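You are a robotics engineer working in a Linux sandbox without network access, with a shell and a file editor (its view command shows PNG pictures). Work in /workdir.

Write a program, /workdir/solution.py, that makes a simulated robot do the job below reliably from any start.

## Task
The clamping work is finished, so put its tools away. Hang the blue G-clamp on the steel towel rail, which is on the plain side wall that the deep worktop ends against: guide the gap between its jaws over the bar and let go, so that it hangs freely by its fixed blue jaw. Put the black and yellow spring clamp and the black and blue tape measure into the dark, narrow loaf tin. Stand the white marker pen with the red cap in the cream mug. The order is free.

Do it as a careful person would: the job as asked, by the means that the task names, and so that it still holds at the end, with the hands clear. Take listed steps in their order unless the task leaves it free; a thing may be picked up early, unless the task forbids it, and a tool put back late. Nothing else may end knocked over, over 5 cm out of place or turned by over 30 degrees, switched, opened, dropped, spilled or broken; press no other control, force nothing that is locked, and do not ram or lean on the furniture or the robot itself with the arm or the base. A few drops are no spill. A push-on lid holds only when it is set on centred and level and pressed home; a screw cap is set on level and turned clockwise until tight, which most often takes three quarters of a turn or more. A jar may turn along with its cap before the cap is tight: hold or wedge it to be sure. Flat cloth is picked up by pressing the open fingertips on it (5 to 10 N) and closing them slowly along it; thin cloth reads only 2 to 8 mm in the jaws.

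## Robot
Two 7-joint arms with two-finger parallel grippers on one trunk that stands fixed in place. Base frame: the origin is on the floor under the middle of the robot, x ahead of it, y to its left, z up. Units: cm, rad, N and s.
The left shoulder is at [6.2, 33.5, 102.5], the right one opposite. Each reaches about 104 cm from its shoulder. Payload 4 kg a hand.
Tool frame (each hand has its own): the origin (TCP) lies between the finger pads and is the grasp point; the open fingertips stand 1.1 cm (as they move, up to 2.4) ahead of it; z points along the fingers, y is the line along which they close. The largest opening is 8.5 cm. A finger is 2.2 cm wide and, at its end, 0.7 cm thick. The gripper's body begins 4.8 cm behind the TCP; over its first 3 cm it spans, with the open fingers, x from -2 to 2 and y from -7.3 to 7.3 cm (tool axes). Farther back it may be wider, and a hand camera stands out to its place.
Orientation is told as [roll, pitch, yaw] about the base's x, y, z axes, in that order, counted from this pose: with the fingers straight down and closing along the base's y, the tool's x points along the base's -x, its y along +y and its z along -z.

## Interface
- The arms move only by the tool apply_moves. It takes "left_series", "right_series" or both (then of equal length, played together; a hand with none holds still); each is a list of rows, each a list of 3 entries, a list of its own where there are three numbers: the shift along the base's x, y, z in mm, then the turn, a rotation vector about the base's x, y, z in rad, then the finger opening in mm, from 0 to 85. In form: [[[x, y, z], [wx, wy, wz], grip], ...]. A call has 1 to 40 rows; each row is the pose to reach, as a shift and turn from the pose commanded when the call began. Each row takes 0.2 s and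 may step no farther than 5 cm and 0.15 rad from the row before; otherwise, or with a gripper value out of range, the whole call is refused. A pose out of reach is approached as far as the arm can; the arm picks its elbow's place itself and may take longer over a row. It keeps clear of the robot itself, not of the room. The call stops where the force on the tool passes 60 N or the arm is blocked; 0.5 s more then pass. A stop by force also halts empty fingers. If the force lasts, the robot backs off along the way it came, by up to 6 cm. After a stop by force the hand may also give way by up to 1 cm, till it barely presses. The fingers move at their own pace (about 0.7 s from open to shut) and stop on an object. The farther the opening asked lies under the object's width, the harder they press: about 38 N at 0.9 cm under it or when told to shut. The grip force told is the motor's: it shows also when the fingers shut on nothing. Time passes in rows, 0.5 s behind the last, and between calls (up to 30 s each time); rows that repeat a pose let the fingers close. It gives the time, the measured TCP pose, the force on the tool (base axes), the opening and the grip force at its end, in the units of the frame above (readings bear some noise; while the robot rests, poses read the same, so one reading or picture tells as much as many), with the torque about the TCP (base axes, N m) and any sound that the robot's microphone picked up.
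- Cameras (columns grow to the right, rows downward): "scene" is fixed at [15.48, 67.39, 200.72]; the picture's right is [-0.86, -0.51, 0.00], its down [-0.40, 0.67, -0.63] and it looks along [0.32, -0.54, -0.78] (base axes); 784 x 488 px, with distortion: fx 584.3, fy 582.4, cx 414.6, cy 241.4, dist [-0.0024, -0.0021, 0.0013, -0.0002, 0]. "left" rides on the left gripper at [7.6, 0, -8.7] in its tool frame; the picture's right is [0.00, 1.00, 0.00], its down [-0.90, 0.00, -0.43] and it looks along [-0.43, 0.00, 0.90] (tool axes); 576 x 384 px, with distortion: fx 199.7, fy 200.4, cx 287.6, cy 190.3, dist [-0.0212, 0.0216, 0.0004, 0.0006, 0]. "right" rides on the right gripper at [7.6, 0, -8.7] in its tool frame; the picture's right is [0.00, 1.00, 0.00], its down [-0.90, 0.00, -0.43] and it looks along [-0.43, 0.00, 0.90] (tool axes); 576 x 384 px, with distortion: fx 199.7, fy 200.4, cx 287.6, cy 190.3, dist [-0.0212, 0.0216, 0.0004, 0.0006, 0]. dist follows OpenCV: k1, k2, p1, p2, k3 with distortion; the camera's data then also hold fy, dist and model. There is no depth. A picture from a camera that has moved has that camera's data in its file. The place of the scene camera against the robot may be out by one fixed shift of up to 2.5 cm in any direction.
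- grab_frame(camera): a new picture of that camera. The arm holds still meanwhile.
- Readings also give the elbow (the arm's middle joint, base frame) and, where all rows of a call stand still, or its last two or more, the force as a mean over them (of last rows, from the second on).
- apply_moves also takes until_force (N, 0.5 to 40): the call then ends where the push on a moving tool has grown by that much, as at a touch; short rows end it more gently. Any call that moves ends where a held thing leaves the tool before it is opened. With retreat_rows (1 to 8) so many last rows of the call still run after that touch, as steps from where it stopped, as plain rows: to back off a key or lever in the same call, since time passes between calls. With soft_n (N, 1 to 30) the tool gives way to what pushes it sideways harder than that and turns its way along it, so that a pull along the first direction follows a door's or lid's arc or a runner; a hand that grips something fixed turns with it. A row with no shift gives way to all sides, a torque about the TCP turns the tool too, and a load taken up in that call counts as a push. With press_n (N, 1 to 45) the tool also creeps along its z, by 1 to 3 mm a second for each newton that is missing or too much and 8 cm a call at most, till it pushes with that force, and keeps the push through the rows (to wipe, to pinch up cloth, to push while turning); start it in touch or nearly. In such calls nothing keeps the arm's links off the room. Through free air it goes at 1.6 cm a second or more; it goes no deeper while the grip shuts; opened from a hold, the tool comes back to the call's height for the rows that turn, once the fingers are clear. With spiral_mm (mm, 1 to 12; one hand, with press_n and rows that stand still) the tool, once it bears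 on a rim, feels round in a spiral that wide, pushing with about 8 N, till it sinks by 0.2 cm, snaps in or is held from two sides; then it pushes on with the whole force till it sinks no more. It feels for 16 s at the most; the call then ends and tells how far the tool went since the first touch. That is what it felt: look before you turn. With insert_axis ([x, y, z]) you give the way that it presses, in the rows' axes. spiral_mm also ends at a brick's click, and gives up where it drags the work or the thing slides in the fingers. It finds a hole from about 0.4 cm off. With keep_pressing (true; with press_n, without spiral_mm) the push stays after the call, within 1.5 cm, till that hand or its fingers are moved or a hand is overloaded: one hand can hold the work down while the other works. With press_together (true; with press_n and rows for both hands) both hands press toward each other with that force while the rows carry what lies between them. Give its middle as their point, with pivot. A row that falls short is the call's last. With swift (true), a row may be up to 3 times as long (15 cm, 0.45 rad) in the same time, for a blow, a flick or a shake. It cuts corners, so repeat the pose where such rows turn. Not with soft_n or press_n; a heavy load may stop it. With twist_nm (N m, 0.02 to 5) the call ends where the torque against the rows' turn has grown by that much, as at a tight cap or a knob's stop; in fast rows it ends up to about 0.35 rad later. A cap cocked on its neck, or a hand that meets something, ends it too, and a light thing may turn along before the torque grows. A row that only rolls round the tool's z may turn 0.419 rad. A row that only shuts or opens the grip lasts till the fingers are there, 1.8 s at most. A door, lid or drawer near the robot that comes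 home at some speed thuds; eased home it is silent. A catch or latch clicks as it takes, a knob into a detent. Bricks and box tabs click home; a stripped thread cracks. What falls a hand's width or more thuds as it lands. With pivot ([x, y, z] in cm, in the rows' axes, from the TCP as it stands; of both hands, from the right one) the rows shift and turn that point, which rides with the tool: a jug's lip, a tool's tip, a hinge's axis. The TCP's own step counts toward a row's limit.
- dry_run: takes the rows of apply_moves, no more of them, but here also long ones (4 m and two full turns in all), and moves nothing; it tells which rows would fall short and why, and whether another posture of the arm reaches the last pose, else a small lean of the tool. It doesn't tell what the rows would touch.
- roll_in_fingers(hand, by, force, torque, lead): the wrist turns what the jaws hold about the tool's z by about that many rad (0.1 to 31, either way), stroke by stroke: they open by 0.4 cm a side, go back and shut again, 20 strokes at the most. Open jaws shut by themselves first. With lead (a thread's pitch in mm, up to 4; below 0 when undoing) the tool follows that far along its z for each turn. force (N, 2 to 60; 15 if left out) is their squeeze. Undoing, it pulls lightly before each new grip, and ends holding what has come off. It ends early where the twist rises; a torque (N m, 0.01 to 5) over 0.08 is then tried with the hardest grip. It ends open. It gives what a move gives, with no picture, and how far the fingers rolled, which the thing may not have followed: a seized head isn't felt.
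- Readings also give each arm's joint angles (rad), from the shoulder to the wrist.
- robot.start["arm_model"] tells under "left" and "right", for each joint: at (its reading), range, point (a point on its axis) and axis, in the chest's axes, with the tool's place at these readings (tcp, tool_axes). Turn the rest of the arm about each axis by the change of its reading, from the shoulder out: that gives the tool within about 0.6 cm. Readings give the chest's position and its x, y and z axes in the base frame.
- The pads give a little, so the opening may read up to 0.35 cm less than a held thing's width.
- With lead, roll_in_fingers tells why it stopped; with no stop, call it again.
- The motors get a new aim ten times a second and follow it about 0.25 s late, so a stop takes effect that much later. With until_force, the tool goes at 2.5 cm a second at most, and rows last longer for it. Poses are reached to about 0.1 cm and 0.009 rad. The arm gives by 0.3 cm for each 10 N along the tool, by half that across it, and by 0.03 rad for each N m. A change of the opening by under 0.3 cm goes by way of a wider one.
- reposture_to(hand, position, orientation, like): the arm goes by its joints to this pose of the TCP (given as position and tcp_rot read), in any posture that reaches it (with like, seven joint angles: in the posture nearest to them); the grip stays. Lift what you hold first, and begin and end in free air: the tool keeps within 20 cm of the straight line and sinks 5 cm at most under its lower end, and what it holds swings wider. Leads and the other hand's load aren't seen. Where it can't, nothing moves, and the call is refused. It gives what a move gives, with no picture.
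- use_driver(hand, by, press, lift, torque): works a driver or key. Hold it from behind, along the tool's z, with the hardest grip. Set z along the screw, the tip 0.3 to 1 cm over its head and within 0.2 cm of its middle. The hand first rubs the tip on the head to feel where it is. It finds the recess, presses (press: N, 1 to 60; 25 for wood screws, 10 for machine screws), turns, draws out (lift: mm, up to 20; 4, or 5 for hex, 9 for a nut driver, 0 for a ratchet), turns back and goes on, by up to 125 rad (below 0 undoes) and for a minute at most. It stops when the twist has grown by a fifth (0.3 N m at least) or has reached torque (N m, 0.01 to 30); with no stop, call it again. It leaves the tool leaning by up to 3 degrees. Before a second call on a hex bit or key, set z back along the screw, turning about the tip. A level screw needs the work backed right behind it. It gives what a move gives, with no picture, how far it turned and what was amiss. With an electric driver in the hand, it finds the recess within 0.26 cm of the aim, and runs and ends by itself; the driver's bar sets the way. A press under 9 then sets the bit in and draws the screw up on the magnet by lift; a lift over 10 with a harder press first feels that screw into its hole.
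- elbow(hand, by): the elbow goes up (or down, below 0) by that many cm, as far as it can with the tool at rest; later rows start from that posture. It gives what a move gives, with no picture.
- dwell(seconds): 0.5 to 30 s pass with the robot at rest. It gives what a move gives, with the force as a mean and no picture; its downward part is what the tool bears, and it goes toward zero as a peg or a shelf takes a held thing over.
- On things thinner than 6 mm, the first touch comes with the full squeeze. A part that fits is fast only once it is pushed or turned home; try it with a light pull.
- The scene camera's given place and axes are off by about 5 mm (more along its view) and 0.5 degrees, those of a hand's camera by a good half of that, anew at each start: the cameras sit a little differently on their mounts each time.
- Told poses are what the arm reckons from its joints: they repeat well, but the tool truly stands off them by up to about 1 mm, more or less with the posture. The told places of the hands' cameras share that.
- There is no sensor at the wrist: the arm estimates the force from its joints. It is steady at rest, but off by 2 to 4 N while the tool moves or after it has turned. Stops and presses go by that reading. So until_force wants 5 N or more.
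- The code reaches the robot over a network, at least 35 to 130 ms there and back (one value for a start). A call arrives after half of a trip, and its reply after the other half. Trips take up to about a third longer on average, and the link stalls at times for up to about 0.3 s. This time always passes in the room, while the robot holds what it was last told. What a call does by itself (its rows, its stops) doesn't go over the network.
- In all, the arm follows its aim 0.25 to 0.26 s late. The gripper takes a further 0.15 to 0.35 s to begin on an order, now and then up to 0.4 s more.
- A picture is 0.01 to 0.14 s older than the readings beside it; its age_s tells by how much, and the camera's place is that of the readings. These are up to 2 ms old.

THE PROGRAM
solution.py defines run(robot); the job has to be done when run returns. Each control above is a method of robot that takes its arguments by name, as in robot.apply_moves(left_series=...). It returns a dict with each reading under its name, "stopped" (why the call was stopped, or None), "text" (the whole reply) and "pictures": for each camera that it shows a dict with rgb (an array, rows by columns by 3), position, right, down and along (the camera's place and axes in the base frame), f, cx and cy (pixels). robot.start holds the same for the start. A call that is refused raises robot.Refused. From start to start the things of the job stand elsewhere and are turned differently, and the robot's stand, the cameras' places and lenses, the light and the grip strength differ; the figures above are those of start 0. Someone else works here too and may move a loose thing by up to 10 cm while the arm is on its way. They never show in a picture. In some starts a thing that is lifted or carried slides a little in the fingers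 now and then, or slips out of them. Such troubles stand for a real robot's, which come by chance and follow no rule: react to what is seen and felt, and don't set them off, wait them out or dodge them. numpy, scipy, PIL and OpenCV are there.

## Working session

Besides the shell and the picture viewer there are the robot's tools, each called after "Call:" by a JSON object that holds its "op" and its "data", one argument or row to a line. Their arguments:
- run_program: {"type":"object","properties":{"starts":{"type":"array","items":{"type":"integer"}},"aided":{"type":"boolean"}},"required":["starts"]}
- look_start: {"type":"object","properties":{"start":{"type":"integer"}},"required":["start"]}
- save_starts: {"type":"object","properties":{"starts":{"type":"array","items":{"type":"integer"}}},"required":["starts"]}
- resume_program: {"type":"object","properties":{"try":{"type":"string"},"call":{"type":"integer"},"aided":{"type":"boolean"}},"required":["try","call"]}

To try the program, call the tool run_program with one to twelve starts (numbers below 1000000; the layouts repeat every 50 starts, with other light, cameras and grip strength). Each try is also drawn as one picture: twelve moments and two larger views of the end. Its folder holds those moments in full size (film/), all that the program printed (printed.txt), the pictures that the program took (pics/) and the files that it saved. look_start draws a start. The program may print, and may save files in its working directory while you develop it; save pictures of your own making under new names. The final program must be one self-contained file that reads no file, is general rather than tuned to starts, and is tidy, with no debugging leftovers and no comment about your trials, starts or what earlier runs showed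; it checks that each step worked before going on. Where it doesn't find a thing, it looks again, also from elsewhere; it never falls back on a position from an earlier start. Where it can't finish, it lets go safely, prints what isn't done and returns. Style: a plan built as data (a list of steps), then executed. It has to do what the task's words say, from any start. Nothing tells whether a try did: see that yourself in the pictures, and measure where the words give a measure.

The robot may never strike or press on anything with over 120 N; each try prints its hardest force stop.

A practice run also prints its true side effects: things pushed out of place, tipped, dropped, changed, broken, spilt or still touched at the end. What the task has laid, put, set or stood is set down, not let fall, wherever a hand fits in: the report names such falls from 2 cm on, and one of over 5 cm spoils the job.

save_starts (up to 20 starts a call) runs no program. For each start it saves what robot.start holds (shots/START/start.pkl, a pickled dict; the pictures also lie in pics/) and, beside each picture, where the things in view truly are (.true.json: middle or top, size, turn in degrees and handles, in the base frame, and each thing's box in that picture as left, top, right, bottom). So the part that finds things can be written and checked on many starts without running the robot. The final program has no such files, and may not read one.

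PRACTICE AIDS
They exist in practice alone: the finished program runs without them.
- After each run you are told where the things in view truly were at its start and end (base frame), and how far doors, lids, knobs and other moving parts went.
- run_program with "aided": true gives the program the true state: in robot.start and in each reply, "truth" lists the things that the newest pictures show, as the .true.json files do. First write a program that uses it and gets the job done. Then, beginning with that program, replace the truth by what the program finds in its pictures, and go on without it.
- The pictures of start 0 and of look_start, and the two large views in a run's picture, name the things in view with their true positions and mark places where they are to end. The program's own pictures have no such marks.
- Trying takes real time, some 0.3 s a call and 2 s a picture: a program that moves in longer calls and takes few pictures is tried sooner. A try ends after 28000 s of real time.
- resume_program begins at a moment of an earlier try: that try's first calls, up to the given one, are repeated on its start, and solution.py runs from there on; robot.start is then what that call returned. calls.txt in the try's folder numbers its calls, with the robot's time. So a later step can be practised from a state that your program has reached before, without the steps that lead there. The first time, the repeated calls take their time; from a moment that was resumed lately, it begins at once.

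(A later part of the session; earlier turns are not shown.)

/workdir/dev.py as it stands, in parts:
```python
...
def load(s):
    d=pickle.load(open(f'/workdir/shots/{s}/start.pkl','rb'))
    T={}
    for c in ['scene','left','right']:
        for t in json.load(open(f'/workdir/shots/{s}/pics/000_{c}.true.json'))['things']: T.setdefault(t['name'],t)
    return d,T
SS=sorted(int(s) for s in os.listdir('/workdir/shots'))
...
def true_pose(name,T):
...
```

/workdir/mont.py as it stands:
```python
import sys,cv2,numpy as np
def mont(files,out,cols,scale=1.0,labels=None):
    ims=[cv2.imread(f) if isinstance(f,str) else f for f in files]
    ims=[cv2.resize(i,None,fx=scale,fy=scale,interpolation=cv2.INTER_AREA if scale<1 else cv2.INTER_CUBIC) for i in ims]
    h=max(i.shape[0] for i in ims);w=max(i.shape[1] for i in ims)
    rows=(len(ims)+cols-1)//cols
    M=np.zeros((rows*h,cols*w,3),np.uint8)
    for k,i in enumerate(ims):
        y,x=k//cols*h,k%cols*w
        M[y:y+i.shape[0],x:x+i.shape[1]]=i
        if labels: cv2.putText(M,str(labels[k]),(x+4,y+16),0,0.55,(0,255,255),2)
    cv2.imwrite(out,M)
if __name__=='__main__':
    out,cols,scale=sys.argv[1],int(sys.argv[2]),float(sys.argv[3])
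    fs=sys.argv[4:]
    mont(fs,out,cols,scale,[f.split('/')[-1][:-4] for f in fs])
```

View /workdir/view/a.png

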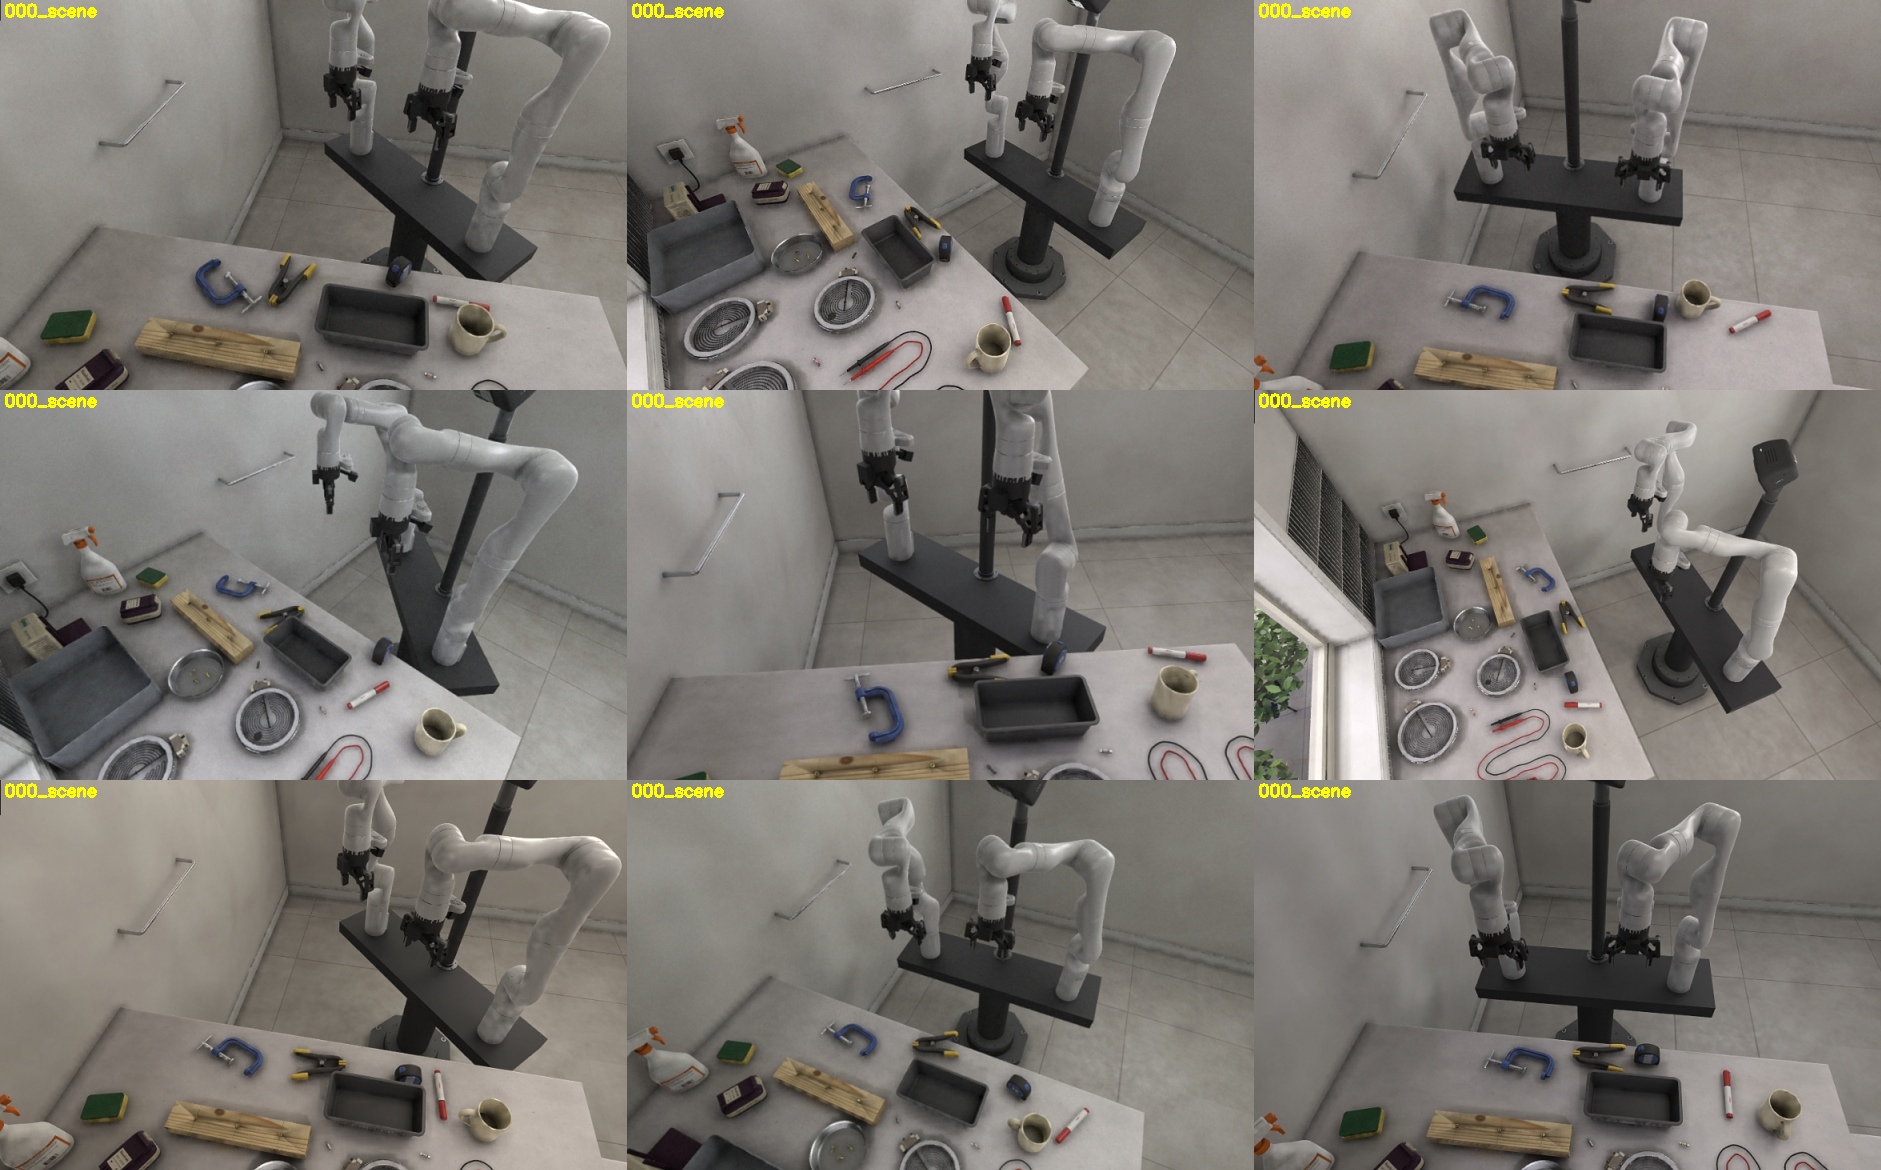

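```bash
cd /workdir && python mont.py view/a.png 4 0.8 shots/{0,1,2,3,8,29}/pics/000_{left,right}.png; python - <<'E'
from dev import *
np.set_printoptions(precision=1,suppress=True,linewidth=200)
for s in SS:
    d,T=load(s)
    r=true_pose('towel rail',T)
    print(s,'L',d['left_position'],np.round(d['left_tcp_rot'],1),'R',d['right_position'],np.round(d['right_tcp_rot'],1),'rail',r[:2,3],round(np.degrees(np.arctan2(r[1,0],r[0,0]))),'tin',true_pose('loaf tin',T)[:2,3],'cam',np.round(d['pictures']['scene']['position']))
E
```

```text
0 L [33.16, 17.73, 122.33] [ 0.  0. -0.] R [35.24, -13.06, 117.68] [0. 0. 0.] rail [ 35.  -57.5] 0 tin [89. 20.] cam [ 15.  67. 201.]
1 L [31.13, 21.08, 121.39] [0. 0. 0.] R [37.15, -5.98, 117.7] [0. 0. 0.] rail [ 79.6 -51.2] 45 tin [62.9 41.7] cam [ 95.  71. 176.]
2 L [35.47, 12.5, 117.75] [ 0. -0.  0.] R [34.2, -15.7, 121.59] [ 0. -0.  0.] rail [ 35.  -67.5] 0 tin [89. 10.] cam [114.  72. 172.]
3 L [37.67, 26.38, 117.69] [-0.  0.  0.] R [36.1, -10.59, 117.73] [ 0.  0. -0.] rail [ 20.  -52.5] 0 tin [74. 25.] cam [110.  21. 205.]
4 L [36.46, 9.28, 117.72] [0. 0. 0.] R [31.58, -20.47, 124.42] [0. 0. 0.] rail [ 15.  -72.5] 0 tin [69.  5.] cam [106. -35. 192.]
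5 L [32.8, 32.14, 120.93] [0. 0. 0.] R [45.87, -3.11, 117.73] [ 0. -0. -0.] rail [ 72.5 -51.2] 45 tin [55.8 41.7] cam [ 52.  95. 175.]
6 L [32.26, 43.72, 117.68] [0. 0. 0.] R [36.94, 6.8, 119.82] [0. 0. 0.] rail [ 61.9 -40.6] 45 tin [45.2 52.3] cam [ 96.  52. 194.]
7 L [33.8, 42.55, 117.7] [-0. -0.  0.] R [45.93, 1.87, 117.71] [0. 0. 0.] rail [ 58.4 -37.1] 45 tin [41.7 55.9] cam [ 67.  79. 203.]
8 L [31.6, 33.49, 124.32] [ 0. -0.  0.] R [37.61, 1.18, 122.31] [ 0. -0.  0.] rail [ 61.9 -40.7] 45 tin [45.3 52.3] cam [100.  78. 179.]
9 L [36.12, 40.58, 117.71] [0. 0. 0.] R [37.04, 6.58, 117.78] [ 0. -0.  0.] rail [ 65.4 -37.1] 45 tin [48.8 55.9] cam [ 44. 105. 183.]
10 L [37.01, 27.37, 120.42] [0. 0. 0.] R [37.6, -1.88, 122.69] [ 0. -0.  0.] rail [ 72.5 -51.2] 45 tin [55.8 41.7] cam [ 79.  63. 199.]
11 L [29.63, 23.21, 123.36] [0. 0. 0.] R [45.61, -5.42, 117.7] [0. 0. 0.] rail [ 65.4 -51.3] 45 tin [48.8 41.7] cam [ 62.  63. 203.]
12 L [37.06, 6.42, 117.71] [0. 0. 0.] R [30.19, -22.47, 121.93] [ 0. -0.  0.] rail [ 25.  -77.5] 0 tin [79.  0.] cam [ 89.  68. 225.]
13 L [33.41, 17.36, 122.59] [0. 0. 0.] R [36.45, -9.36, 117.7] [ 0.  0. -0.] rail [ 79.5 -58.3] 45 tin [62.9 34.6] cam [ 77.  81. 175.]
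14 L [40.46, 21.87, 117.72] [0. 0. 0.] R [35.91, -11.07, 117.66] [0. 0. 0.] rail [ 15.  -57.5] 0 tin [69. 20.] cam [114.  43. 180.]
15 L [36.18, 40.58, 117.68] [-0. -0.  0.] R [45.97, 1.27, 117.68] [0. 0. 0.] rail [ 65.4 -30. ] 45 tin [48.8 63. ] cam [110.  61. 190.]
16 L [39.89, 22.87, 117.75] [ 0. -0.  0.] R [36.48, -9.05, 120.37] [-0.  0.  0.] rail [ 20.  -52.5] 0 tin [74. 25.] cam [100.  48. 202.]
17 L [34.48, 15.02, 117.72] [0. 0. 0.] R [35.08, -13.64, 120.87] [0. 0. 0.] rail [ 79.5 -58.3] 45 tin [62.9 34.6] cam [ 92.  57. 189.]
18 L [31.63, 44.1, 122.88] [0. 0. 0.] R [37.28, 5.32, 117.75] [ 0. -0.  0.] rail [ 65.4 -37.1] 45 tin [48.8 55.9] cam [ 73.  71. 208.]
19 L [39.9, 22.92, 117.68] [0. 0. 0.] R [36.52, -8.96, 117.78] [ 0.  0. -0.] rail [ 15.  -57.5] 0 tin [69. 20.] cam [102. -13. 209.]
20 L [30.93, 21.42, 124.96] [0. 0. 0.] R [37.15, -5.93, 117.68] [0. 0. 0.] rail [ 86.6 -51.2] 45 tin [70.  41.7] cam [ 29.  65. 202.]
21 L [37.19, 5.77, 117.7] [0. 0. 0.] R [33.74, -31.24, 117.69] [-0.  0.  0.] rail [ 20.  -77.5] 0 tin [74.  0.] cam [100.  -5. 205.]
22 L [37.32, 4.8, 120.72] [ 0.  0. -0.] R [40.29, -22.26, 117.75] [ 0. -0. -0.] rail [ 20.  -72.5] 0 tin [74.  5.] cam [108.  23. 195.]
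23 L [35.99, 10.74, 117.72] [ 0.  0. -0.] R [31.55, -20.61, 120.55] [ 0. -0. -0.] rail [ 15.  -67.5] 0 tin [69. 10.] cam [ 96.  42. 197.]
24 L [31.71, 44.11, 117.68] [0. 0. 0.] R [36.91, 7.58, 117.67] [0. 0. 0.] rail [ 69.  -33.6] 45 tin [52.3 59.4] cam [ 65. 114. 226.]
25 L [35.1, 41.43, 117.7] [-0.  0.  0.] R [36.93, 7.02, 120.17] [0. 0. 0.] rail [ 61.9 -40.6] 45 tin [45.2 52.3] cam [ 92.  42. 201.]
26 L [29.46, 35.32, 123.44] [ 0. -0.  0.] R [37.28, 5.18, 119.98] [0. 0. 0.] rail [ 72.5 -44.2] 45 tin [55.8 48.8] cam [ 70.  84. 191.]
27 L [33.38, 42.82, 117.66] [0. 0. 0.] R [45.92, 0.66, 117.71] [ 0. -0. -0.] rail [ 65.4 -37.1] 45 tin [48.8 55.9] cam [ 32. 104. 184.]
28 L [33.3, 42.94, 117.76] [ 0. -0. -0.] R [36.99, 6.94, 117.69] [ 0.  0. -0.] rail [ 61.9 -33.6] 45 tin [45.3 59.4] cam [ 70. 104. 182.]
29 L [35.88, 11.49, 117.69] [0. 0. 0.] R [40.35, -22.03, 117.74] [0. 0. 0.] rail [ 10.  -62.5] 0 tin [64. 15.] cam [107.   7. 196.]
30 L [37.27, 5.07, 120.55] [0. 0. 0.] R [36.85, -27.41, 120.77] [0. 0. 0.] rail [ 20.  -77.5] 0 tin [74.  0.] cam [123.   7. 176.]
31 L [37.77, 26.22, 117.71] [ 0. -0.  0.] R [36.37, -9.46, 117.71] [0. 0. 0.] rail [ 79.5 -58.3] 45 tin [62.9 34.6] cam [ 93.  57. 194.]
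32 L [36.5, 9.19, 117.71] [0. 0. 0.] R [32.17, -19.45, 123.69] [0. 0. 0.] rail [ 20.  -72.5] 0 tin [74.  5.] cam [104.  16. 201.]
33 L [36.89, 27.38, 117.76] [0. 0. 0.] R [36.29, -10.04, 117.74] [ 0. -0.  0.] rail [ 86.6 -51.3] 45 tin [70.  41.7] cam [117.  46. 191.]
34 L [31.54, 44.24, 117.7] [0. 0. 0.] R [45.83, 3.66, 117.68] [0. 0. 0.] rail [ 72.5 -37.1] 45 tin [55.8 55.9] cam [ 55.  98. 194.]
35 L [37.74, 39.14, 117.71] [ 0. -0.  0.] R [37.6, 1.09, 123.76] [0. 0. 0.] rail [ 68.9 -33.6] 45 tin [52.3 59.4] cam [105.  78. 184.]
36 L [35.78, 28.93, 117.72] [0. 0. 0.] R [45.8, -3.72, 117.72] [ 0. -0.  0.] rail [ 72.5 -51.3] 45 tin [55.9 41.7] cam [ 75.  88. 163.]
37 L [38.89, 24.58, 117.7] [0. 0. 0.] R [35.81, -11.74, 117.64] [-0.  0. -0.] rail [ 79.5 -58.3] 45 tin [62.9 34.6] cam [ 79.  54. 202.]
38 L [31.51, 33.47, 119.87] [0. 0. 0.] R [45.59, 5.61, 117.72] [ 0. -0.  0.] rail [ 61.9 -33.6] 45 tin [45.3 59.4] cam [ 81. 101. 186.]
39 L [35.11, 41.44, 117.69] [0. 0. 0.] R [37.14, 5.97, 120.11] [0. 0. 0.] rail [ 69.  -33.6] 45 tin [52.3 59.4] cam [ 62. 106. 173.]
```

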